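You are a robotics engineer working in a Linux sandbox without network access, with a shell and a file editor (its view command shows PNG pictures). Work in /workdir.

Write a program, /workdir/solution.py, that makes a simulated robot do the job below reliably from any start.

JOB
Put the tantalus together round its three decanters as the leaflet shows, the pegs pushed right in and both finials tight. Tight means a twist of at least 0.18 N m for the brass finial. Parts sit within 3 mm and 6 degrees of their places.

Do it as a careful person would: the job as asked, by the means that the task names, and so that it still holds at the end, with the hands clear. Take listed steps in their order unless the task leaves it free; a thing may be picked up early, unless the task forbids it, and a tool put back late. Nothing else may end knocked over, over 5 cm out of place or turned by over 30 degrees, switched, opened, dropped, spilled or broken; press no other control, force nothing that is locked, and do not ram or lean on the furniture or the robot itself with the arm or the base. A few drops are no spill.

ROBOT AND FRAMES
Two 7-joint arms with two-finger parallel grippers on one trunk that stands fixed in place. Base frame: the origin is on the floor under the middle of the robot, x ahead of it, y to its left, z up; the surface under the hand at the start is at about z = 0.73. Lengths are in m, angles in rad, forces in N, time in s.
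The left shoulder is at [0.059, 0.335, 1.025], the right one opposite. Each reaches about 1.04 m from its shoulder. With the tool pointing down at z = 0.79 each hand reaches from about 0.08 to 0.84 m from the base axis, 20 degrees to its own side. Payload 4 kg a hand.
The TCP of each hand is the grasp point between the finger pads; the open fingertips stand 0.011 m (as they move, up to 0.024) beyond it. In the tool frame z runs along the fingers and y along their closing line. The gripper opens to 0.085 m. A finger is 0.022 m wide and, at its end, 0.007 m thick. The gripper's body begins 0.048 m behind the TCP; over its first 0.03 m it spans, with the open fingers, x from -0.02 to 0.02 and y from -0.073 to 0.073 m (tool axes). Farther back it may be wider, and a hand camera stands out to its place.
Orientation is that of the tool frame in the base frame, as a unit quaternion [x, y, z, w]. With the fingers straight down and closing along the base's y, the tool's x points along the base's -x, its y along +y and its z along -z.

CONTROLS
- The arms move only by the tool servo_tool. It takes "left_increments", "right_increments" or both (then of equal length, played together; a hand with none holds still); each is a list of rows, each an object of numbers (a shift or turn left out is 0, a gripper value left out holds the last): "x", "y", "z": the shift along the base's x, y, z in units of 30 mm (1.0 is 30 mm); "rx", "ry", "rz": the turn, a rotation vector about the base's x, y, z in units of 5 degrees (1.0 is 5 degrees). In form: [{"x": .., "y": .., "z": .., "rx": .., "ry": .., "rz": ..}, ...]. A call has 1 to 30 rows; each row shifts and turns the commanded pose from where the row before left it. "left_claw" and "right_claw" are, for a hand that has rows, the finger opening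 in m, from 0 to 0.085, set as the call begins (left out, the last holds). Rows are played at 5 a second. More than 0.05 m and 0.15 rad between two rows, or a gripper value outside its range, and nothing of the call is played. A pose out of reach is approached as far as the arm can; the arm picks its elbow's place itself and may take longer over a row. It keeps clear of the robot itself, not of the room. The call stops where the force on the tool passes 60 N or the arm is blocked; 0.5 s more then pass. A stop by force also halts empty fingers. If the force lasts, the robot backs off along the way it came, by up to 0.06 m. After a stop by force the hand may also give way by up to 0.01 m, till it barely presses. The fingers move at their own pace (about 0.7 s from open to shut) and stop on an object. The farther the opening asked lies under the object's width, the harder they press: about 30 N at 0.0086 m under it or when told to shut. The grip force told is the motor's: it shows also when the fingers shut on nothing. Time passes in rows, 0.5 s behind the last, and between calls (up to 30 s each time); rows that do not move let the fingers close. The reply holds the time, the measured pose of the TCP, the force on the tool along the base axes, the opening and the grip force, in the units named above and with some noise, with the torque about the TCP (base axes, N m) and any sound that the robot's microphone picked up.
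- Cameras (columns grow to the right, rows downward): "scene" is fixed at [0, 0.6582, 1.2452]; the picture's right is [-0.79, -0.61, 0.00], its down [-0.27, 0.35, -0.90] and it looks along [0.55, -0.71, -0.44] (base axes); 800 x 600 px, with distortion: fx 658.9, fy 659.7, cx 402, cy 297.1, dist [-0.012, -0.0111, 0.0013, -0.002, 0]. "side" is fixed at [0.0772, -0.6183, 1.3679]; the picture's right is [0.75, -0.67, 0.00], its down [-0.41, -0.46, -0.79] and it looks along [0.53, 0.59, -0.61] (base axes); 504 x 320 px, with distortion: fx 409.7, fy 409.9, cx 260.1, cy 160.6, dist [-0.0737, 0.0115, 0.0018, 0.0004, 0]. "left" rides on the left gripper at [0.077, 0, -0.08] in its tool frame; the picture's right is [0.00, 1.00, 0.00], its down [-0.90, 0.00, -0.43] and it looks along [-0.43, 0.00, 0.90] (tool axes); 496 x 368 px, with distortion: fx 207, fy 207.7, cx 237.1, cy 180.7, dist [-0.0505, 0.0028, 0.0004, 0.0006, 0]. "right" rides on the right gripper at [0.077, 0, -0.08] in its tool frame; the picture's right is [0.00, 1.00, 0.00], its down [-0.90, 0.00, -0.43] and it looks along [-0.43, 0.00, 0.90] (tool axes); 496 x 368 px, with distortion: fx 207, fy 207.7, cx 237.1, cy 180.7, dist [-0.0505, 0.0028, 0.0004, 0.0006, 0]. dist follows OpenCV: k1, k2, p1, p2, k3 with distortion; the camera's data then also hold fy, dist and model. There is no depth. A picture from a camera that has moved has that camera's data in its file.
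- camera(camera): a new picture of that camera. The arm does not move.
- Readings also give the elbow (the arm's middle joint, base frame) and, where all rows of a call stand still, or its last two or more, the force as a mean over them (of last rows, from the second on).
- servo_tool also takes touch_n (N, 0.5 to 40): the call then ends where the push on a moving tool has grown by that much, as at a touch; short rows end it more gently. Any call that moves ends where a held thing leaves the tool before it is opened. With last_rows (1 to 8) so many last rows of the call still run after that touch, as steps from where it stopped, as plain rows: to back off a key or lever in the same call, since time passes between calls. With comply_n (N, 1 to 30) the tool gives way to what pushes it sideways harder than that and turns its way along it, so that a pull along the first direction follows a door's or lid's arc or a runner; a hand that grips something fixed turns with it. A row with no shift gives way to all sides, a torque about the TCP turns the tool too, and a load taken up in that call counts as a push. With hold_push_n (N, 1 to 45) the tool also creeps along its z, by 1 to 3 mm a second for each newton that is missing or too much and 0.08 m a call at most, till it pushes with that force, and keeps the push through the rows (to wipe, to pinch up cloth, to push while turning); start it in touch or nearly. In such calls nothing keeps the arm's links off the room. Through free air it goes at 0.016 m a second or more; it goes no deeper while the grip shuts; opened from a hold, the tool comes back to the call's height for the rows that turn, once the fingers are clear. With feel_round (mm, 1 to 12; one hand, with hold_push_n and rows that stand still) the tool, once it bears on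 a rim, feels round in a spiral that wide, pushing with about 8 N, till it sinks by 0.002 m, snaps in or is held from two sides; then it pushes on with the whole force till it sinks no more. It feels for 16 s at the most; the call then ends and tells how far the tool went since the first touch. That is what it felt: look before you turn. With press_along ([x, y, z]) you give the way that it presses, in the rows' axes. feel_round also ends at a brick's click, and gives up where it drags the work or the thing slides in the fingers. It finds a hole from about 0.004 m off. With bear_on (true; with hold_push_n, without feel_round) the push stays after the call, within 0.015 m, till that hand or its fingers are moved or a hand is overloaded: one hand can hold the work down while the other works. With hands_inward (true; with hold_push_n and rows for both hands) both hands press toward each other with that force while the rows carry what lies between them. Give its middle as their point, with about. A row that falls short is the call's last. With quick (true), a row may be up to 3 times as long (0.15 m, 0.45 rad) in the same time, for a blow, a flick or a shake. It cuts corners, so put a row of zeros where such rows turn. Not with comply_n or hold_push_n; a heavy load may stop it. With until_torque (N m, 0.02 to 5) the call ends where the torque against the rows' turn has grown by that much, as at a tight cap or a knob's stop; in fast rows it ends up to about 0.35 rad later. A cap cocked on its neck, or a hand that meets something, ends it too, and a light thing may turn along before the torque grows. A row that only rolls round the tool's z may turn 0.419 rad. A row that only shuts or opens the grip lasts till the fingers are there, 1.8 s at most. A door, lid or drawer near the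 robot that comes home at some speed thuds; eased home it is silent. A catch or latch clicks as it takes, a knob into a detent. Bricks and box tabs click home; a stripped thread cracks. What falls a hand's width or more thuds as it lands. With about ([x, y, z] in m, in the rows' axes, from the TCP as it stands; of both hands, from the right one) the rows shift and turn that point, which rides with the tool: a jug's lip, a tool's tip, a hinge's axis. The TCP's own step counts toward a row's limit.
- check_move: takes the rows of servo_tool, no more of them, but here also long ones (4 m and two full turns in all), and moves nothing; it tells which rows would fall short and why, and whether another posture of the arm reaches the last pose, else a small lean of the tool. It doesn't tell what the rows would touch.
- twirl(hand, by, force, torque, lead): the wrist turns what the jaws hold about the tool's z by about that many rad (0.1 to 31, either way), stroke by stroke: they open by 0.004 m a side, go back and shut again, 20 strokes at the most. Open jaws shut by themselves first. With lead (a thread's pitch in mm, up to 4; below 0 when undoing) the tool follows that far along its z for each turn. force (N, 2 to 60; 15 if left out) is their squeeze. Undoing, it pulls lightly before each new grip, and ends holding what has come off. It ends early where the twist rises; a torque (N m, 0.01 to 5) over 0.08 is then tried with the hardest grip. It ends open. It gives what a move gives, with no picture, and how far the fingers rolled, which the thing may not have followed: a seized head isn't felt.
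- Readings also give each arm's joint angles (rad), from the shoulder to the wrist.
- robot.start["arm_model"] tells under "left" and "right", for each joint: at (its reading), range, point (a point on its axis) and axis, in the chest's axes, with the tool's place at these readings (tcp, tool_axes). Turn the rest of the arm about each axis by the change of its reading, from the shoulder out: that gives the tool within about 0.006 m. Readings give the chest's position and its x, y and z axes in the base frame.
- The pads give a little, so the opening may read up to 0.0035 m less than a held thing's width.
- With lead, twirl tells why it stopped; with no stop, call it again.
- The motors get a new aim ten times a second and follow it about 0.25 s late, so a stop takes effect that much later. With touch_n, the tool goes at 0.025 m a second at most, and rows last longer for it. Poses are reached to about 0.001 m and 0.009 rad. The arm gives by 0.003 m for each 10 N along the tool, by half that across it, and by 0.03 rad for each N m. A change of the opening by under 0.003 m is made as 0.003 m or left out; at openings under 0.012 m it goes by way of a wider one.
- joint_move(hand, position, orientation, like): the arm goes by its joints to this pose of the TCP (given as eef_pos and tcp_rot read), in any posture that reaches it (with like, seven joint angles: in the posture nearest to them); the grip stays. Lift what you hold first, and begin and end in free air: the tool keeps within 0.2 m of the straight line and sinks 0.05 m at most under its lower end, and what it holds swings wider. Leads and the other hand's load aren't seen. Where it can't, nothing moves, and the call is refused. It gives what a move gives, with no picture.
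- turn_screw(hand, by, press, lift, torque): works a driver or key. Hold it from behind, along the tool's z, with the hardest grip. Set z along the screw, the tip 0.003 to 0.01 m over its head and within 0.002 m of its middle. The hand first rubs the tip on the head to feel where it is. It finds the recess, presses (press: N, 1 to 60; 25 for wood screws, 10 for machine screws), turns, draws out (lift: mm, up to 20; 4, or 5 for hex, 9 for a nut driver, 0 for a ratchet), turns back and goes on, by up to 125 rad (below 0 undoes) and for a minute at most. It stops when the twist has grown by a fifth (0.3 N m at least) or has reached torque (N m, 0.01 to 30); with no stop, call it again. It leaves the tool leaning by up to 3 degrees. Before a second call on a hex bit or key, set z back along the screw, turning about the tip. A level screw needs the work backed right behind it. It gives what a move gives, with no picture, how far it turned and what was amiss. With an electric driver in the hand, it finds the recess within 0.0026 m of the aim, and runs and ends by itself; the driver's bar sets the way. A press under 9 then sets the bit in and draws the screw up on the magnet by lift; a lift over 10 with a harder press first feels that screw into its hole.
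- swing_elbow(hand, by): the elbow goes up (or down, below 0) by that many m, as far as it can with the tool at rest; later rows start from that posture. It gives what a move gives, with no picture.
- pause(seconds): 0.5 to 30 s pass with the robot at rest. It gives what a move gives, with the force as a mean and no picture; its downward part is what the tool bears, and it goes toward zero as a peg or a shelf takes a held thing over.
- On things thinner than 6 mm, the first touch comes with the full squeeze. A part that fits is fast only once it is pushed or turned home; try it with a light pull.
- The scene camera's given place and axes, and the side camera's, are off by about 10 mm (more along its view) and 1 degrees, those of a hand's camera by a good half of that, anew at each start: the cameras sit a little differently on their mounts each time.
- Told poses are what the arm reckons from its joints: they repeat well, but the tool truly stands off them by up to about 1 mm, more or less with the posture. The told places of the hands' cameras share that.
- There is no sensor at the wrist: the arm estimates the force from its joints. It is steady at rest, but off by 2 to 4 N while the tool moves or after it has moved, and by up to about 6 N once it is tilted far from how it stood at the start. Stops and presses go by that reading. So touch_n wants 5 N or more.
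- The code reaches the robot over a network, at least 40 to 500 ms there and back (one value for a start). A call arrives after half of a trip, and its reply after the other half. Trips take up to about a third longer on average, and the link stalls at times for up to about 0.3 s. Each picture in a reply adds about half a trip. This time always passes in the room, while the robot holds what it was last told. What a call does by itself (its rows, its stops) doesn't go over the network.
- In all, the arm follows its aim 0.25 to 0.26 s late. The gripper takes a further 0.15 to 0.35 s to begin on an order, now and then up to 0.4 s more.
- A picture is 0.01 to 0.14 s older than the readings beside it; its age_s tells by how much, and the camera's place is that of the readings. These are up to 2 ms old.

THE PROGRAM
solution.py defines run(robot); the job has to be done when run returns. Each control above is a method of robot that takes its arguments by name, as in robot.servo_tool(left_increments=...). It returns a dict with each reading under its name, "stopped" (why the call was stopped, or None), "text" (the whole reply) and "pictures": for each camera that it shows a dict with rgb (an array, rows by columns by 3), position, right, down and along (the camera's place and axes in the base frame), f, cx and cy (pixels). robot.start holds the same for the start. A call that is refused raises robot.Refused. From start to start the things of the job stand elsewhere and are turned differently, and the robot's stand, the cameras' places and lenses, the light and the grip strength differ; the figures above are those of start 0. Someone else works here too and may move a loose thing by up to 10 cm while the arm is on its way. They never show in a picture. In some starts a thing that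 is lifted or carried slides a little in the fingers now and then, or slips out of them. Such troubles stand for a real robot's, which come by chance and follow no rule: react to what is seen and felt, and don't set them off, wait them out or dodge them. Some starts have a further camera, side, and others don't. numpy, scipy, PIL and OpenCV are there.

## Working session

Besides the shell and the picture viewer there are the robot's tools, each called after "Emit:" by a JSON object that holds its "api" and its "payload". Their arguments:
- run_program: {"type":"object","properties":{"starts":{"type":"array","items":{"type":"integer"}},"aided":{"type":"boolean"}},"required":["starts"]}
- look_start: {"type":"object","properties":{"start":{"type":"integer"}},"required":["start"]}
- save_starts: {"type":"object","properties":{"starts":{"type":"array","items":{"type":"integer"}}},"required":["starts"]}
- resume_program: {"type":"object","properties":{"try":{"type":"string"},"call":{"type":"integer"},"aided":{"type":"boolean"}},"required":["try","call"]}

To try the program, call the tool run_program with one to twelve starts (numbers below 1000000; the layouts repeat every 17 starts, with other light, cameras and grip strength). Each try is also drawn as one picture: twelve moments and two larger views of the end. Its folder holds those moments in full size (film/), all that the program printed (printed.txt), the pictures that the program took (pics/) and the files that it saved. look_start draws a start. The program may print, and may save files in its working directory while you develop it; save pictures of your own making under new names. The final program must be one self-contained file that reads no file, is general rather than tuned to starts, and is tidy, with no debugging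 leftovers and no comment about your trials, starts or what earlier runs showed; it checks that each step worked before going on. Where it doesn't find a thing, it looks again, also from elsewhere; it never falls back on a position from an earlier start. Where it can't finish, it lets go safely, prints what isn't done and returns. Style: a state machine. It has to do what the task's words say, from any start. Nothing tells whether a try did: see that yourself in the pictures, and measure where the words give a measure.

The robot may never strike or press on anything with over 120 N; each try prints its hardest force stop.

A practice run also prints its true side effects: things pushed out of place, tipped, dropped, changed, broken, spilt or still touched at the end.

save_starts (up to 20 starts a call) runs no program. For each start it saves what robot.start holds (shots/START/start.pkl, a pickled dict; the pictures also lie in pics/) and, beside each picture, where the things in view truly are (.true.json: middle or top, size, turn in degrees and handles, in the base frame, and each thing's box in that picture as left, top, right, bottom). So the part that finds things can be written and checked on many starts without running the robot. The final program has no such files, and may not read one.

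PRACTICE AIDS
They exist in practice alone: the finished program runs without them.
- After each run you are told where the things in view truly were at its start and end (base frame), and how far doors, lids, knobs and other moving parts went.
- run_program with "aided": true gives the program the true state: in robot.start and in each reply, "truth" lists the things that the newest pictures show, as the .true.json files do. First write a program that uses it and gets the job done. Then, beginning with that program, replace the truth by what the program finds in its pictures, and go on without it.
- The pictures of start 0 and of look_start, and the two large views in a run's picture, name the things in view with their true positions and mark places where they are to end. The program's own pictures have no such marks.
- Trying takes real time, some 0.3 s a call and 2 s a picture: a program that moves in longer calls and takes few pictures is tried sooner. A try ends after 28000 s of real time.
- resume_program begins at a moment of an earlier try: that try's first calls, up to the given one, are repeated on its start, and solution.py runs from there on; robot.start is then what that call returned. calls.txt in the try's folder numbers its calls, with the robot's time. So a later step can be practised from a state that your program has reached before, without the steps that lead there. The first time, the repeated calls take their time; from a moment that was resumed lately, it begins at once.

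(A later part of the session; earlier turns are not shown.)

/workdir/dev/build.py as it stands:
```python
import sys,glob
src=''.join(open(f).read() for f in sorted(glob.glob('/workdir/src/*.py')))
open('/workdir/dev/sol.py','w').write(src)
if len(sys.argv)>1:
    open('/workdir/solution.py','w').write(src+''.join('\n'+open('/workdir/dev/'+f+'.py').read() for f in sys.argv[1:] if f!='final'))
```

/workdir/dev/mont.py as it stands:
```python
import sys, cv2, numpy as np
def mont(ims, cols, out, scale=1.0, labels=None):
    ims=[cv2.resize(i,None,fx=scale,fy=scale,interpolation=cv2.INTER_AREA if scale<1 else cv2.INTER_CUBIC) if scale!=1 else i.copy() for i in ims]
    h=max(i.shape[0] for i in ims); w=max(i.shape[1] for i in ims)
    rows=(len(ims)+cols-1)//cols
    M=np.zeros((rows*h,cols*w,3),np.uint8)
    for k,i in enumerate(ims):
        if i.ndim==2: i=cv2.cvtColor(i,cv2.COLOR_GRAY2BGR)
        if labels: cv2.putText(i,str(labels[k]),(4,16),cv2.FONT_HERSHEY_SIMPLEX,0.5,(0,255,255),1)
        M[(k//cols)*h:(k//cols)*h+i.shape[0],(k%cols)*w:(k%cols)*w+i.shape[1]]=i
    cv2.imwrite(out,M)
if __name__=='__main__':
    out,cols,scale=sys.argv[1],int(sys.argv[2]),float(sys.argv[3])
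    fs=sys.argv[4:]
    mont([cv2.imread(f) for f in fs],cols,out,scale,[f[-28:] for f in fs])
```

```bash
cd /workdir/dev && cat util.py && python3 rv.py 019_start0 0 1500:bar:post:plinth 1500:plinth:post:bar
```

```text
import sys,os,pickle,json,glob,time
sys.path.insert(0,'/workdir/dev')
os.system('python3 /workdir/dev/build.py')
from sol import *
from mont import mont
np.set_printoptions(suppress=True,precision=2,linewidth=200)
def load(run): return pickle.load(open(glob.glob(f'/workdir/runs/{run}*/shots.pkl')[0],'rb'))
def toolof(r,h,pre=''):
    T=shift(r[pre+h+'_eef_pos']); T[:3,:3]=Rotation.from_quat(r[pre+h+'_tcp_rot']).as_matrix(); return T
def oldview(s,mount):
    h=s['cam']; C=shift(s['position']); C[:3,:3]=np.c_[s['right'],s['down'],s['along']]
    v=View(s,mount,C@inv(CAMT),s.get('r_'+h+'_width',0.085)); v.truth=s.get('truth'); return v
CAMT=shift((0.077,0,-0.08)); CAMT[:3,:3]=np.c_[Y,unit(np.array([-0.9023,0,-0.431])),unit(np.array([-0.431,0,0.9023]))]
def canvas(v,sc=2,gam=0.8,mask=False):
    im=(((v.rgb/255.)**gam)*255).astype(np.uint8)[...,::-1].copy()
    if mask: im[...,0][v.open==0]=120
    return cv2.resize(im,None,fx=sc,fy=sc,interpolation=cv2.INTER_CUBIC)
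def dots(im,px,sc=2,col=(0,255,255)):
    for u in (px+.5)*sc-.5:
        if abs(u).max()<1e4: cv2.circle(im,(int(round(u[0]*8)),int(round(u[1]*8))),6,col,-1,cv2.LINE_AA,3)
def overlay(v,parts,sc=2,mask=False,gam=0.8):
    im=canvas(v,sc,gam,mask); parts=[p for p in parts if p.pose is not None]
    for p in parts:
        t=Trace(v,p.shape,p.pose,[q for q in parts if q is not p],3)
        if len(t.local):
            o,w=t.match(1.0); ok=(w>0.2)&(abs(o)<0.9)
            dots(im,t.pixels[ok],sc,(0,255,0)); dots(im,t.pixels[~ok],sc,(255,0,255))
    return im
def crop(im,v,P,half,sc):
    c=np.round(v.project(np.array(P)[None])[0]*sc).astype(int); h=int(half*sc)
    im=cv2.copyMakeBorder(im,h,h,h,h,0); c=np.clip(c,0,[im.shape[1]-2*h,im.shape[0]-2*h]); return im[c[1]:c[1]+2*h,c[0]:c[0]+2*h]
SH={'tantalus plinth':(PLINTH,'wood'),'end post':(POST,'wood'),'locking bar':(BAR,'wood'),'brass peg':(PEG,'brass'),'brass finial':(FINIAL,'brass'),'tantalus leaflet':(LEAFLET,'paper')}
for c in ('red','green','blue'): SH[c+' decanter']=(DECANTER,c); SH[c+' stopper']=(STOPPER,c)
def truepart(t):
    """pose from a truth entry (axis direction of lying round things is a guess from yaw)"""
    sh,c=SH[t['name']]; p=Part(t['name'],sh,c); yaw=t['yaw']*DEG; tilt=t.get('tilt',0)*DEG
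    if sh is POST and tilt>0.5: R=turn(Z*yaw)@turn(X*np.pi/2)
    elif sh is PEG: R=turn(Z*(yaw-np.pi/2))@turn(Y*tilt)
    elif sh is LEAFLET: R=turn(Z*(yaw+np.pi/2))@turn(Y*36*DEG)
    elif sh.round: R=turn(Z*(yaw-np.pi/2))@turn(Y*tilt)
    else: R=turn(Z*yaw)
    p.pose=shift(t['centre'])@R@shift(-sh.middle*(1 if sh is not BAR else np.array([1,1,29/27.75]))); return p
M0=moved(np.eye(4),np.array([-2.24,-2.92,7.61,3.44,4.98,0.37])*1e-3)

def fitdims(make,x0,groups,prior=3.0,iters=6):
    """groups: list of (pose, firmness, views, others)"""
    from scipy.spatial import cKDTree
    x=np.array(x0,float); poses=[g[0].copy() for g in groups]; n=len(x)
    for it in range(iters):
        sp=[2.5,2,1.5,1.2,1,1][min(it,5)]; part=Part('p',make(x),'x'); TG=[]
        for gi,(p0,F,views,others) in enumerate(groups):
            for v in views:
                t=Trace(v,part.shape,poses[gi],others,5)
                if len(t.local)<6: continue
                o,w=t.match(sp); TG.append((gi,v,t.pixels+o[:,None]*t.normal,t.normal,w,t.local))
        def res(shape,poses):
            out=[]
            for gi,v,q,nn,w,loc in TG:
                E=shape.edges(apply(inv(poses[gi]),v.pose[:3,3])[0]); k=cKDTree(E[:,:3]).query(loc)[1]
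                E=carried(poses[gi],E[k]); px=v.project(E[:,:3]); al=unit(v.project(E[:,:3]+1e-4*E[:,3:6])-px); m=al[:,::-1]*(-1,1); m*=np.sign((m*nn).sum(1))[:,None]
                out.append(((px-q)*m).sum(1))
            return np.concatenate(out)
        W=np.concatenate([t[4] for t in TG]); r=res(part.shape,poses); J=[]
        for k in range(n):
            e=np.zeros(n); e[k]=0.15; J.append(np.clip((res(make(x+e),poses)-res(make(x-e),poses))/0.3,-3,3))
        for gi in range(len(groups)):
            for k in range(6):
                e=np.zeros(6); e[k]=1e-4 if k<3 else 1e-3; P=list(poses); P[gi]=moved(poses[gi],e); J.append((res(part.shape,P)-r)/e[k])
        J=np.array(J).T; w=W/(1+(r/(0.45*sp))**2)/0.3; H=J.T@(J*w[:,None]); g=J.T@(w*r)
        H[:n,:n]+=np.eye(n)/prior**2; g[:n]+=(x-x0)/prior**2
        for gi,G in enumerate(groups):
            s=slice(n+6*gi,n+6*gi+6); H[s,s]+=G[1]; g[s]+=G[1]@between(G[0],poses[gi])
        d=-np.linalg.solve(H,g); x+=d[:n]
        for gi in range(len(groups)): poses[gi]=moved(poses[gi],d[n+6*gi:n+6*gi+6])
    print('x',np.round(x,1),'sd',np.round(np.sqrt(np.diag(inv(H)))[:n],1),'n',len(r),'inl',round(((abs(r)<0.8)&(W>0.2)).mean(),2))
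    for G,P in zip(groups,poses): print('   moved',np.round(between(G[0],P)/np.repeat((MM,DEG),3),1))
    return x,poses
def starttruth(n):
    T={}
    for f in glob.glob(f'/workdir/shots/{n}/pics/*.true.json'):
        for t in json.load(open(f))['things']: T[(t['name'],tuple(t['centre']))]=t
    return list(T.values())
def tp(s,name,near=None):
    L=[truepart(t) for t in (s.get('truth') or starttruth(0)) if t['name']==name]
    if near is not None: L.sort(key=lambda p:norm(p.centre[:2]-near))
    return L[0]
MD=np.repeat((MM,DEG),3)
def surveyrun(n): return sorted(glob.glob(f'/workdir/runs/01[678]_start{n}'))[-1]
def surveydata(n,calibrated=True):
    S=pickle.load(open(surveyrun(n)+'/shots.pkl','rb'))
    M={h:np.eye(4) for h in HANDS}
    if calibrated: M=pickle.load(open('/workdir/dev/mounts.pkl','rb'))[n]
    V=[]
    for s in S:
        v=View(s,M[s['cam']],camera_pose(s)@inv(s['camt']),s['r_'+s['cam']+'_width']); v.tag=s['tag']; v.hand=s['cam']; V.append(v)
    T={}
    for s in S:
        for t in s['truth']:
            if t['name'] in SH: T[(t['name'],tuple(t['centre']))]=t
    parts=[truepart(t) for t in T.values()]
    pegs=[p.centre for p in parts if p.shape is PEG]; mid=np.mean(pegs,0)*(1,1,0)+Z*TABLE
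    for name,sh,off in (('peg rest',PEG_REST,(0.003,0,0)),('rack',RACK,(-0.022,0.215,0))):
        p=Part(name,sh,'seam'); p.pose=shift(mid+off); parts.append(p)
    return V,M,parts
def named(parts,name): return [p for p in parts if name in p.name]
def colourviews(V):
    for h in HANDS:
        ref=table_light([v for v in V if v.hand==h and v.tag=='survey'])
        for v in V:
            if v.hand==h: v.sort_colours(ref)
PAL=np.array([(30,70,130),(0,220,255),(0,0,255),(0,255,0),(255,80,0),(255,255,255),(70,70,70),(200,200,0)],float)
def paint(c): return np.clip(c[...,:8].astype(float)@PAL,0,255).astype(np.uint8)
import sol
def poseerr(p,pose,truth):
    L=[q for q in truth if q.shape is p.shape and (q.colour==p.colour or p.colour=='seam')]
    if not L: return 'no truth '+str(apply(pose,p.shape.middle)[0].round(3)),0
    c=apply(pose,p.shape.middle)[0]; q=min(L,key=lambda q:norm(q.centre-c))
    a=np.arccos(np.clip(q.pose[:3,2]@pose[:3,2],-1,1))/DEG
    if not p.shape.round: a=max(a,np.arccos(min(1,abs(q.pose[:3,0]@pose[:3,0])))/DEG)
    return f'{((c-q.centre)/MM).round(1)} {a:.1f}',max(norm(c-q.centre)/MM,a)
```

View /workdir/view/a.png

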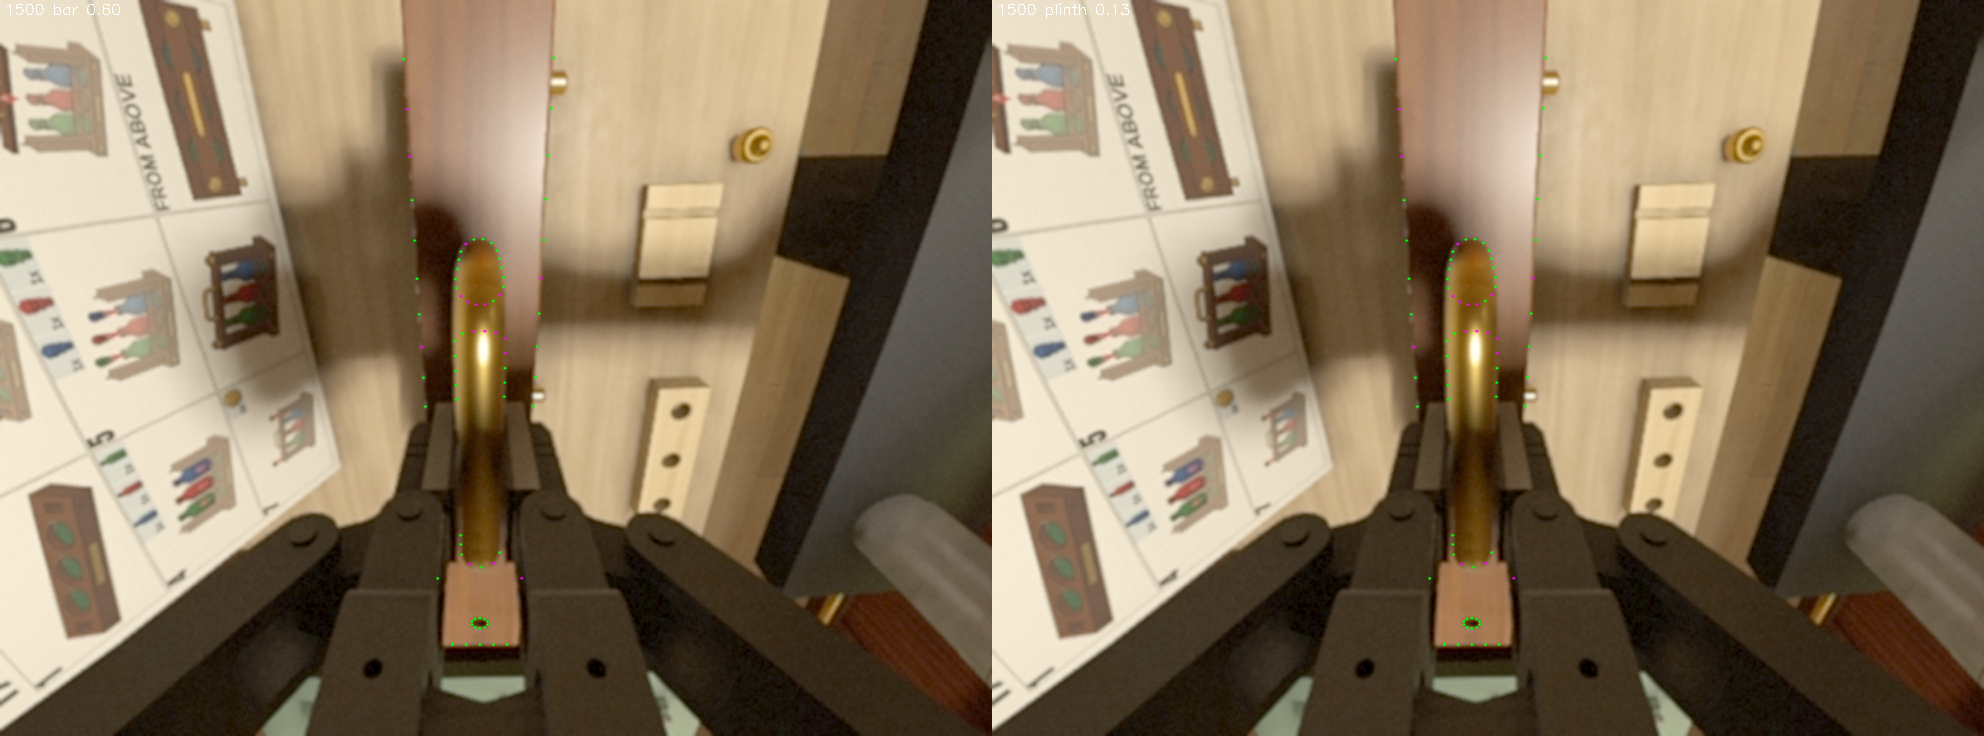

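```bash
cd /workdir/dev && cat slides.py t21.py; python3 slides.py '019*' | cut -c1-170 | head -60; grep -n "STOPPERS" ../runs/019_start0/log.txt | head; grep -n "STOPPERS" ../runs/019_start7/log.txt | head
```

```text
from rv import *
NAMES={'plinth':'tantalus plinth','post':'end post','bar':'locking bar','peg':'brass peg','finial':'brass finial'}
def truthof(r,part,pose):
    c=apply(pose,part.shape.middle*((1,1,29/27.75) if part.shape is BAR else 1))[0]
    L=[t for t in r['truth'] or [] if t['name']==NAMES.get(part.name,part.name)]
    if not L: return None,None
    t=min(L,key=lambda t:norm(c-t['centre'])); return t,(c-t['centre'])/MM
if __name__=='__main__':
  W=World()
  for d in sorted(glob.glob('/workdir/runs/'+sys.argv[1])):
    last={}
    for r in records(os.path.basename(d)):
        p=W.parts[r['part']]; near=r['extra'][0]
        if not np.allclose(near,doubt(HELD,r['views'][0][3]),rtol=0.05,atol=2e3): 
            if r['part'] in last and p.shape is not PLINTH: last.pop(r['part'])
            continue
        t,e=truthof(r,p,r['prior'])
        if not t: continue
        tool=r['views'][0][3]; rel=apply(inv(tool),np.array(t['centre']))[0]/MM
        ref=last.get(r['part'],apply(inv(tool),apply(r['prior'],p.shape.middle)[0])[0]/MM); last[r['part']]=rel
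        if norm(rel-ref)>2.2: print(d[-12:],r['n'],p.name,'true slide (tool)',(rel-ref).round(1),'base',(tool[:3,:3]@(rel-ref)).round(1),'tilt',t.get('tilt'),'est',round(np.arccos(r['prior'][2,2].clip(-1,1))/DEG),'err after',truthof(r,p,r['pose'])[1].round(1))
from rv import *
R=records('019_start0'); W=World(); ims=[]
for n,name in [(int(a.split(':')[0]),a.split(':')[1]) for a in sys.argv[1:]]:
    r=[r for r in R if r['n']==n][0]; w,p,V=restore(r); v=V[-1]
    t=[t for t in r['truth'] if t['name']==name+' decanter'][0]; c=np.array(t['centre'])+Z*0.067
    im=canvas(v,6,0.6)
    for rad,col in ((8,(0,0,255)),(10.5,(0,255,255)),(14.4,(0,255,0))): dots(im,v.project(hoops(shift(c),[0],[rad*MM],16)),6,col)
    im=crop(im,v,c,33,6).copy(); cv2.putText(im,str(n),(4,14),0,0.5,(255,255,255)); ims.append(im)
tile(ims,4)
s/019_start7 146 bar true slide (tool) [ 2.6  0.9 -1.1] base [-0.6  2.7  1.1] tilt 0 est 0 err after [ 0.2 -2.4  0.3]
413: 643    950  STOPPERS cpu 53
526: 839   1166  STOPPERS cpu 61
627:1027   1379  STOPPERS cpu 67
670:1090   1465  STOPPERS cpu 69
712:1150   1552  STOPPERS cpu 70
824:1342   1765  STOPPERS cpu 79
881:1440   1889  STOPPERS cpu 84
916:1472   1945  STOPPERS cpu 84
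979:1555   2057  STOPPERS cpu 88
1041:1632   2163  STOPPERS cpu 92
```

```bash
cd /workdir/dev && sed -n 413,530p ../runs/019_start0/log.txt | cut -c1-190
```

```text
 643    950  STOPPERS cpu 53
 645    954   go l [ 299  420 1050    0    0   70] n2 4s twist 61/68
 646    954   take blue stopper right [380.  78. 778.   0.   0. 285.] -> [553. -76. 915.   0.   0. 283.] 
 648    958    go r [380  78 832   0   0 285] n2 4s twist 202/226
 649    958    fit blue stopper q 0.76 x1 d [ 0.6 -0.7  0.   0.   0.   0. ] err [ 0.5 -0.6  0. ] tilt 0/0
 655    966    fit blue stopper q 0.69 x1 d [ 0.   0.8  0.   0.   0.  -0. ] err [0.5 0.2 0. ] tilt 0/0
 661    975    -> w 29.5 F [ 2.  -0.6 -0.7]
 663    979   go r [552 -76 950   0   0 283] n3 4s twist 231/247
 663    979   insert 
 663    979    line_up 
 664    979     fit blue stopper held q 0.58 x1 d [ 0.  -0.   0.2  0.1  0.1 -0. ] err [-0.2  0.4 -0.1] tilt 0/0
 664    979     fit plinth q 0.59 x1 d [-0.1  1.4  0.   0.   0.  -0.1] err [-0.   2.  -0.1] tilt 0/0 yaw -92.1/-92.0
 666    981     fit blue stopper held q 0.60 x1 d [-0.1  0.4 -0.1  0.1  0.1 -0. ] err [-0.2  0.5 -0.1] tilt 0/0
 666    981     fit plinth q 0.56 x2 d [-0.3 -0.2  0.   0.   0.  -0.1] err [-0.3  1.8 -0.1] tilt 0/0 yaw -92.2/-92.0
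 670    985     fit blue stopper held q 0.68 x1 d [ 0.2 -0.1 -0.9  0.1  0.6  0. ] err [ 0.5  0.2 -0.7] tilt 1/0
 670    985     fit plinth q 0.58 x3 d [ 0.   0.1  0.   0.   0.  -0. ] err [-0.3  1.9 -0.1] tilt 0/0 yaw -92.2/-92.0
 675    990     fit blue stopper held q 0.69 x1 d [ 0.2 -0.   0.1  0.   0.   0. ] err [-0.5  0.4 -0.7] tilt 0/1
 675    990     fit plinth q 0.58 x4 d [-0.1  0.1  0.   0.   0.   0. ] err [-0.4  1.9 -0.1] tilt 0/0 yaw -92.2/-92.0
 680    996    lower F [ 0.8  1.  -1.2]
 682    999     -> [-0.6 -0.2  4.3  0.1  0.1 -0. ] F [-0.2  0.7 -0.5]
 683    999    fit blue stopper held q 0.81 x1 d [-0.2 -0.2  0.  -0.   0.1  0. ] err [ 0.3  0.1 -0.5] tilt 0/1
 684   1001    line_up 
 685   1001     fit blue stopper held q 0.77 x1 d [ 0.1  0.2 -0.1  0.   0.1  0. ] err [-0.2  0.4 -1. ] tilt 0/1
 685   1001     fit plinth q 0.58 x1 d [-0.5 -0.1  0.   0.   0.   0.1] err [-0.9  1.8 -0.1] tilt 0/0 yaw -92.1/-92.0
 690   1006     fit blue stopper held q 0.77 x1 d [-0.7  1.9  4.4 -7.1 -1.5  0. ] err [-1.   2.1  4. ] tilt 8/1
 690   1006     fit plinth q 0.56 x2 d [-0.  -0.2  0.   0.   0.  -0. ] err [-0.9  1.6 -0.1] tilt 0/0 yaw -92.1/-92.0
 692   1008     go r [552 -78 946   1   7 283] n2 2s twist 233/253
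 694   1009     fit blue stopper held q 0.80 x1 d [-0.1  0.2 -0.1  0.  -0.   0. ] err [-1.   2.   4.1] tilt 0/7
 694   1009     fit plinth q 0.56 x1 d [ 0.5  0.2  0.   0.   0.  -0.3] err [-0.5  1.8 -0.1] tilt 0/0 yaw -92.4/-92.0
 702   1018    lower F [-1.3 -0.8  0.4]
 704   1021     -> [ 0.5  0.3  8.9 -0.1 -0.  -0. ] F [-1.4 -1.   0.3]
 705   1021    fit blue stopper held q 0.75 x1 d [ 0.  -0.1  0.  -0.1 -0.  -0. ] err [-0.9  2.1  3.9] tilt 0/7
 706   1022    line_up 
 707   1022     fit blue stopper held q 0.75 x1 d [-0.1  0.  -0.   0.   0.  -0. ] err [-1.   2.2  4.4] tilt 0/7
 707   1022     fit plinth q 0.57 x1 d [-0.1 -0.1  0.   0.   0.  -0.1] err [-0.5  1.7 -0.1] tilt 0/0 yaw -92.5/-92.0
 711   1026     fit blue stopper held q 0.75 x1 d [ 0.   0.1  0.   0.1  0.  -0. ] err [-0.5  2.1  4. ] tilt 0/7
 711   1026     fit plinth q 0.54 x2 d [-0.  -0.1  0.   0.   0.  -0. ] err [-0.6  1.6 -0.1] tilt 0/0 yaw -92.5/-92.0
 715   1031    lower F [ 1.2 -0.8 -0.8]
 717   1034     -> [ 0.3  0.1  8.3  0.  -0.1 -0.1] F [-0.3 -0.7 -0. ]
 718   1034    fit blue stopper held q 0.65 x1 d [ 0.1  0.1  0.1 -0.  -0.  -0. ] err [-0.5  2.2  4.5] tilt 0/7
 719   1035    line_up 
 720   1035     fit blue stopper held q 0.70 x1 d [-0.   0.1  0.1  0.  -0.  -0. ] err [-0.9  2.9  4.1] tilt 0/7
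 720   1035     fit plinth q 0.51 x1 d [-0.   0.1  0.   0.   0.   0.1] err [-0.6  1.7 -0.1] tilt 0/0 yaw -92.4/-92.0
 725   1042    lower F [ 0.3  1.  -0.6]
 727   1044     -> [ 0.2  0.3  8.9  0.  -0.1 -0. ] F [-0.   0.4  0.1]
 728   1044    fit blue stopper held q 0.84 x1 d [-0.3  0.9  1.6 -1.5 -0.5 -0. ] err [-0.6  3.4  5.5] tilt 1/7
 729   1045    line_up 
 730   1045     fit blue stopper held q 0.65 x1 d [-0.  -0.1 -0.   0.1  0.  -0. ] err [-0.6  2.8  5.9] tilt 1/7
 730   1045     fit plinth q 0.54 x1 d [ 0.2 -0.1  0.   0.   0.  -0.1] err [-0.4  1.6 -0.1] tilt 0/0 yaw -92.5/-92.0
 735   1050     fit blue stopper held q 0.70 x1 d [ 0.  -0.2  0.1 -0.   0.1 -0. ] err [-0.5  3.3  5.9] tilt 0/8
 735   1050     fit plinth q 0.49 x2 d [-0. -0.  0.  0.  0.  0.] err [-0.4  1.6 -0.1] tilt 0/0 yaw -92.5/-92.0
 742   1059    lower F [-0.6 -0.6  8.9]
 744   1061     -> [-1.  -0.7 10.4 -0.1  0.1  0.2] F [ 0.5  0.3 -0.6]
 745   1061    fit blue stopper held q 0.80 x1 d [-0.  -0.2 -0.  -0.   0.   0. ] err [-1.2  2.9  5.5] tilt 0/8
 746   1063    line_up 
 747   1063     fit blue stopper held q 0.85 x1 d [-0.   0.1 -0.1  0.1  0.  -0. ] err [-1.4  3.   5.7] tilt 0/8
 747   1063     fit plinth q 0.51 x1 d [-0.2 -0.1  0.   0.   0.  -0. ] err [-0.6  1.5 -0.1] tilt 0/0 yaw -92.5/-92.0
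 752   1068     fit blue stopper held q 0.70 x1 d [-0.  -0.1 -0.   0.   0.  -0. ] err [-0.6  2.4  5.3] tilt 0/8
 752   1068     fit plinth q 0.51 x2 d [-0.  0.  0.  0.  0. -0.] err [-0.6  1.5 -0.1] tilt 0/0 yaw -92.5/-92.0
 756   1072     fit blue stopper held q 0.70 x1 d [-0.  -0.  -0.1 -0.1  0.   0. ] err [-0.3  2.2  5.6] tilt 0/8
 756   1072     fit plinth q 0.52 x3 d [ 0.1 -0.1  0.   0.   0.   0. ] err [-0.5  1.4 -0.1] tilt 0/0 yaw -92.5/-92.0
 760   1077    lower F [ 0.  -1.3  4. ]
 762   1079     -> [-1.   0.3 10.1 -0.2  0.  -0.3] F [-0.1 -0.1 -0.3]
 763   1079    fit blue stopper held q 0.65 x1 d [-0.  -0.1 -0.  -0.   0.  -0. ] err [-0.5  2.2  5.3] tilt 0/8
 764   1081    line_up 
 765   1081     fit blue stopper held q 0.75 x1 d [ 0.   0.  -0.  -0.1  0.   0. ] err [-0.7  2.4  5.2] tilt 0/8
 765   1081     fit plinth q 0.52 x1 d [-0.1 -0.1  0.   0.   0.   0.1] err [-0.6  1.3 -0.1] tilt 0/0 yaw -92.4/-92.0
 770   1086     fit blue stopper held q 0.76 x1 d [ 0.1 -0.1 -0.  -0.1  0.1  0. ] err [-0.4  2.1  5.7] tilt 1/9
 770   1086     fit plinth q 0.50 x2 d [ 0.   0.1  0.   0.   0.  -0. ] err [-0.6  1.4 -0.1] tilt 0/0 yaw -92.5/-92.0
 772   1087     fit blue stopper held q 0.81 x1 d [-0.1 -0.1 -0.1 -0.   0.  -0. ] err [-0.3  1.8  6.1] tilt 0/9
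 772   1087     fit plinth q 0.51 x3 d [ 0.1 -0.   0.   0.   0.   0. ] err [-0.5  1.4 -0.1] tilt 0/0 yaw -92.5/-92.0
 776   1092    lower F [-0.1 -0.8  6.2]
 778   1095     -> [-0.1  0.1 10.5 -0.2 -0.  -0.1] F [-0.7 -1.7  0.5]
 779   1095    fit blue stopper held q 0.80 x1 d [ 0.2 -1.  -1.4 -0.1  0.1 -0. ] err [-0.3  1.2  3.9] tilt 0/9
 780   1096    line_up 
 781   1096     fit blue stopper held q 0.82 x1 d [ 0.2  0.1  0.1 -0.1  0.  -0. ] err [-0.2  1.4  3.8] tilt 0/9
 781   1096     fit plinth q 0.55 x1 d [0.2 0.2 0.  0.  0.  0.1] err [-0.3  1.6 -0.1] tilt 0/0 yaw -92.4/-92.0
 786   1101     fit blue stopper held q 0.82 x1 d [-0.   0.1  0.1  0.1  0.1 -0. ] err [0.1 1.2 4.2] tilt 0/9
 786   1101     fit plinth q 0.50 x2 d [-0.1 -0.2  0.   0.   0.  -0.1] err [-0.4  1.4 -0.1] tilt 0/0 yaw -92.5/-92.0
 791   1108    lower F [1.1 1.  1.1]
 793   1110     -> [0.3 0.2 9.  0.1 0.1 0.1] F [ 1.3  0.1 -0.1]
 794   1110    fit blue stopper held q 0.71 x1 d [ 0.1 -0.   0.1  0.1  0.1 -0. ] err [-0.3  1.8  4.1] tilt 0/9
 795   1111    line_up 
 796   1111     fit blue stopper held q 0.95 x1 d [ 0.2 -0.6 -0.7 -0.2  0.   0. ] err [-0.3  1.2  3.6] tilt 0/9
 796   1111     fit plinth q 0.53 x1 d [0.1 0.6 0.  0.  0.  0.1] err [-0.3  2.1 -0.1] tilt 0/0 yaw -92.5/-92.0
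 799   1114     fit blue stopper held q 0.77 x1 d [-0.1  0.2  0.   0.1  0.  -0. ] err [0.1 1.6 3.2] tilt 0/9
 799   1114     fit plinth q 0.51 x2 d [ 0.  -0.2  0.   0.   0.  -0. ] err [-0.3  1.9 -0.1] tilt 0/0 yaw -92.5/-92.0
 803   1119    lower F [ 0.4  1.5 -1.1]
 805   1122     -> [ 0.6 -0.2  7.8 -0.3 -0.3  0. ] F [ 0.6  1.  -0.6]
 806   1122    fit blue stopper held q 0.76 x1 d [-0.1  0.1  0.1  0.2  0.   0. ] err [-0.1  1.2  4.1] tilt 0/9
 807   1123    line_up 
 808   1123     fit blue stopper held q 0.77 x1 d [ 0.1  0.1  0.1 -0.   0.  -0. ] err [0.1 0.9 3.6] tilt 0/9
 808   1123     fit plinth q 0.53 x1 d [-0.2 -0.5  0.   0.   0.   0.1] err [-0.5  1.4 -0.1] tilt 0/0 yaw -92.4/-92.0
 813   1128     fit blue stopper held q 0.82 x1 d [-0.1  0.   0.1 -0.   0.  -0. ] err [-0.2  1.2  3.5] tilt 0/9
 813   1128     fit plinth q 0.54 x2 d [-0.   0.2  0.   0.   0.  -0. ] err [-0.5  1.6 -0.1] tilt 0/0 yaw -92.5/-92.0
 818   1134    lower F [ 1.4  1.1 -0.6]
 820   1137     -> [-0.1  0.4  8.9 -0.2 -0.2  0. ] F [ 0.6  0.9 -0.7]
 821   1137    fit blue stopper held q 0.95 x1 d [ 0.3 -1.  -1.1  0.1  0.  -0. ] err [0.4 0.3 2.8] tilt 0/9
 822   1138   SETBACK the blue stopper does not go in
 822   1138  RECOVER cpu 60
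 824   1144   put_anywhere 
 826   1149    go r [ 610 -364  805    2    8  285] n3 6s twist 265/288
 826   1149    put_down 
 827   1149     fit blue stopper held q 0.76 x1 d [-0.1 -0.  -0.   0.1 -0.  -0. ] err [0.3 0.1 2.8] tilt 0/9
 831   1154     lower F [ 0.9 -1.1  0.1]
 834   1159      -> [ 0.2  0.1  3.4 -0.3  0.2  0.1] F [ 0.7 -0.2  0.1]
 837   1163     fit blue stopper q 0.93 x1 d [-0.2  4.5  0.   0.   0.   0. ] err [-0.   0.6  0. ] tilt 0/0
 839   1166   go r [ 299 -419 1050    0    0  290] n2 4s twist 290/291
 839   1166  MAKE_ROOM cpu 61
 839   1166  POSTS cpu 61
 839   1166  MOVE_PLINTH cpu 61
 839   1166  PEGS cpu 61
 839   1166  DECANTERS cpu 61
 839   1166  STOPPERS cpu 61
 840   1166   take green stopper left [478. 292. 778.   0.   0.  75.] -> [560.  67. 915.   0.   0.  73.] 
 842   1170    go l [478 292 833   0   0  75] n2 3s twist 54/97
 843   1170    fit green stopper q 0.71 x1 d [-0.1 -0.6  0.   0.   0.   0. ] err [-0.1 -0.7  0. ] tilt 0/0
 847   1176    fit green stopper q 0.82 x1 d [0.3 0.7 0.  0.  0.  0. ] err [ 0.2 -0.   0. ] tilt 0/0
```

```bash
cd /workdir/dev && python3 rv.py 019_start0 0 664:stopper:plinth:decanter:post 690:stopper:plinth:decanter:post
```

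```text
(no output)
```

View /workdir/view/a.png

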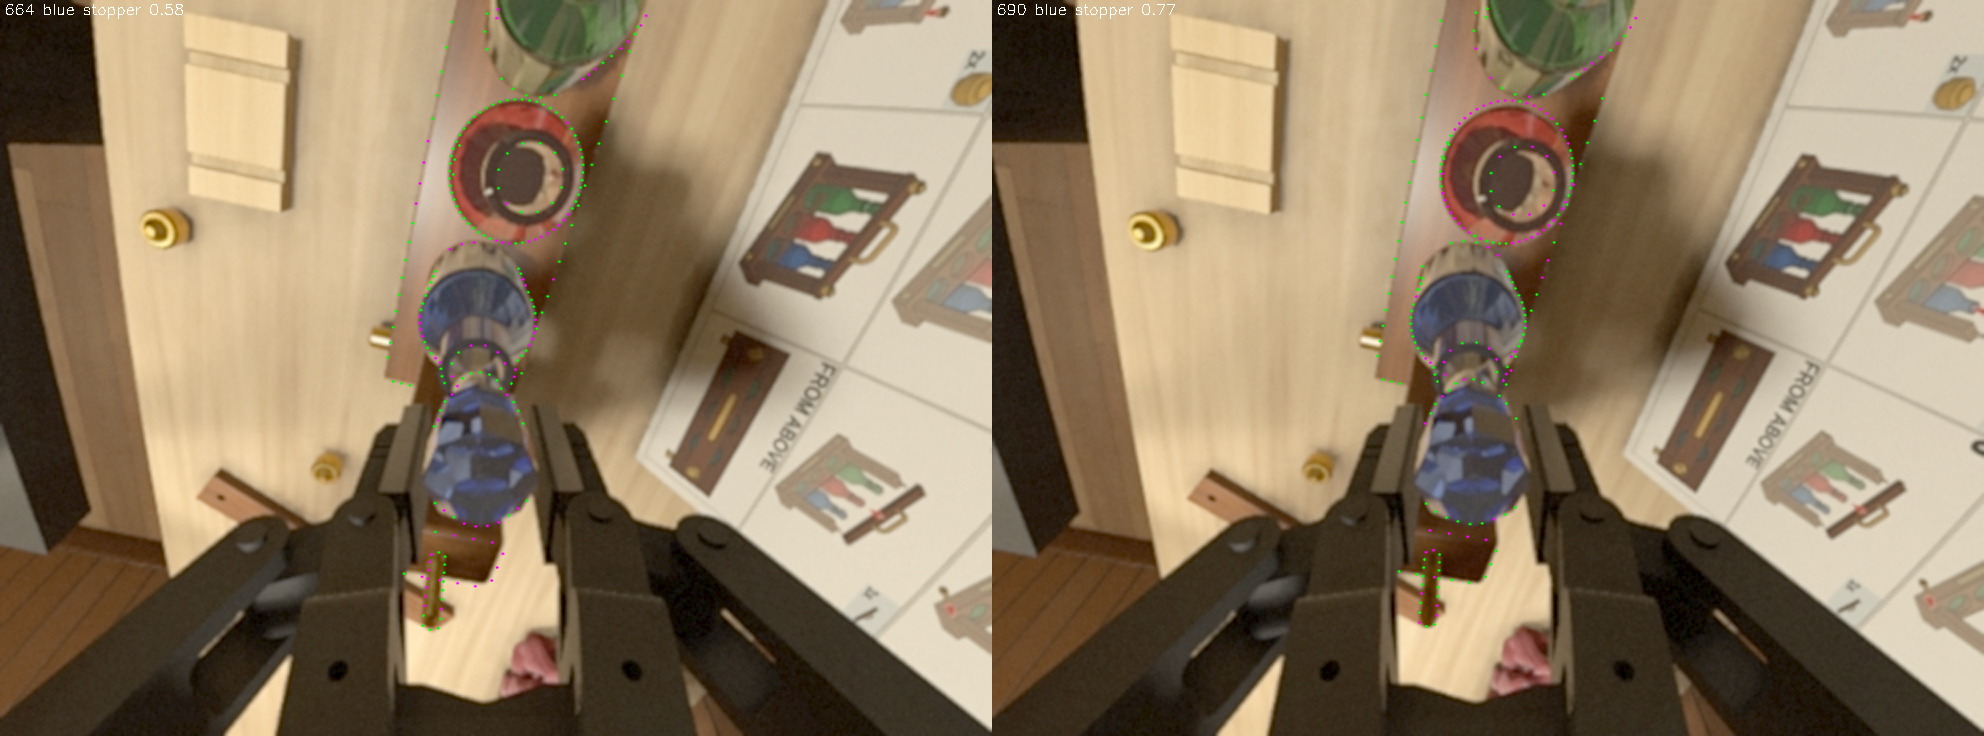

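```bash
cd /workdir/dev && grep -n "fit .*decanter\|fit .*stopper held" ../runs/019_start0/log.txt | awk '{print $2,$5,$6,$7}' | awk '$1>400' | tr '\n' ';' | cut -c1-1500; python3 t21.py 664:red 664:blue 675:blue 690:red 690:blue 705:blue 766:red 772:blue 2>&1 | tail -3
```

```text
537 blue decanter q;543 blue decanter q;552 blue decanter held;557 blue decanter held;561 blue decanter held;566 blue decanter held;578 blue decanter held;581 blue decanter q;587 red decanter q;593 red decanter q;600 red decanter held;602 red decanter held;608 red decanter held;611 red decanter q;617 green decanter q;621 green decanter q;630 green decanter held;640 green decanter held;643 green decanter q;664 blue stopper held;666 blue stopper held;670 blue stopper held;675 blue stopper held;683 blue stopper held;685 blue stopper held;690 blue stopper held;694 blue stopper held;705 blue stopper held;707 blue stopper held;711 blue stopper held;718 blue stopper held;720 blue stopper held;728 blue stopper held;730 blue stopper held;735 blue stopper held;745 blue stopper held;747 blue stopper held;752 blue stopper held;756 blue stopper held;763 blue stopper held;765 blue stopper held;770 blue stopper held;772 blue stopper held;779 blue stopper held;781 blue stopper held;786 blue stopper held;794 blue stopper held;796 blue stopper held;799 blue stopper held;806 blue stopper held;808 blue stopper held;813 blue stopper held;821 blue stopper held;827 blue stopper held;856 green stopper held;861 green stopper held;863 green stopper held;871 green stopper held;873 green stopper held;884 green stopper held;886 green stopper held;891 green stopper held;897 green stopper held;899 green stopper held;904 green stopper held;915 green stopper held;917 green stopper held;928 green stopper held
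    r=[r for r in R if r['n']==n][0]; w,p,V=restore(r); v=V[-1]
      ~~~~~~~~~~~~~~~~~~~~~~~~~~~^^^
IndexError: list index out of range
```

```bash
cd /workdir/dev && python3 t21.py 664:red 664:blue 675:blue 690:red 856:green 856:red 643:green 611:red 2>&1 | tail -3
```

```text
(no output)
```

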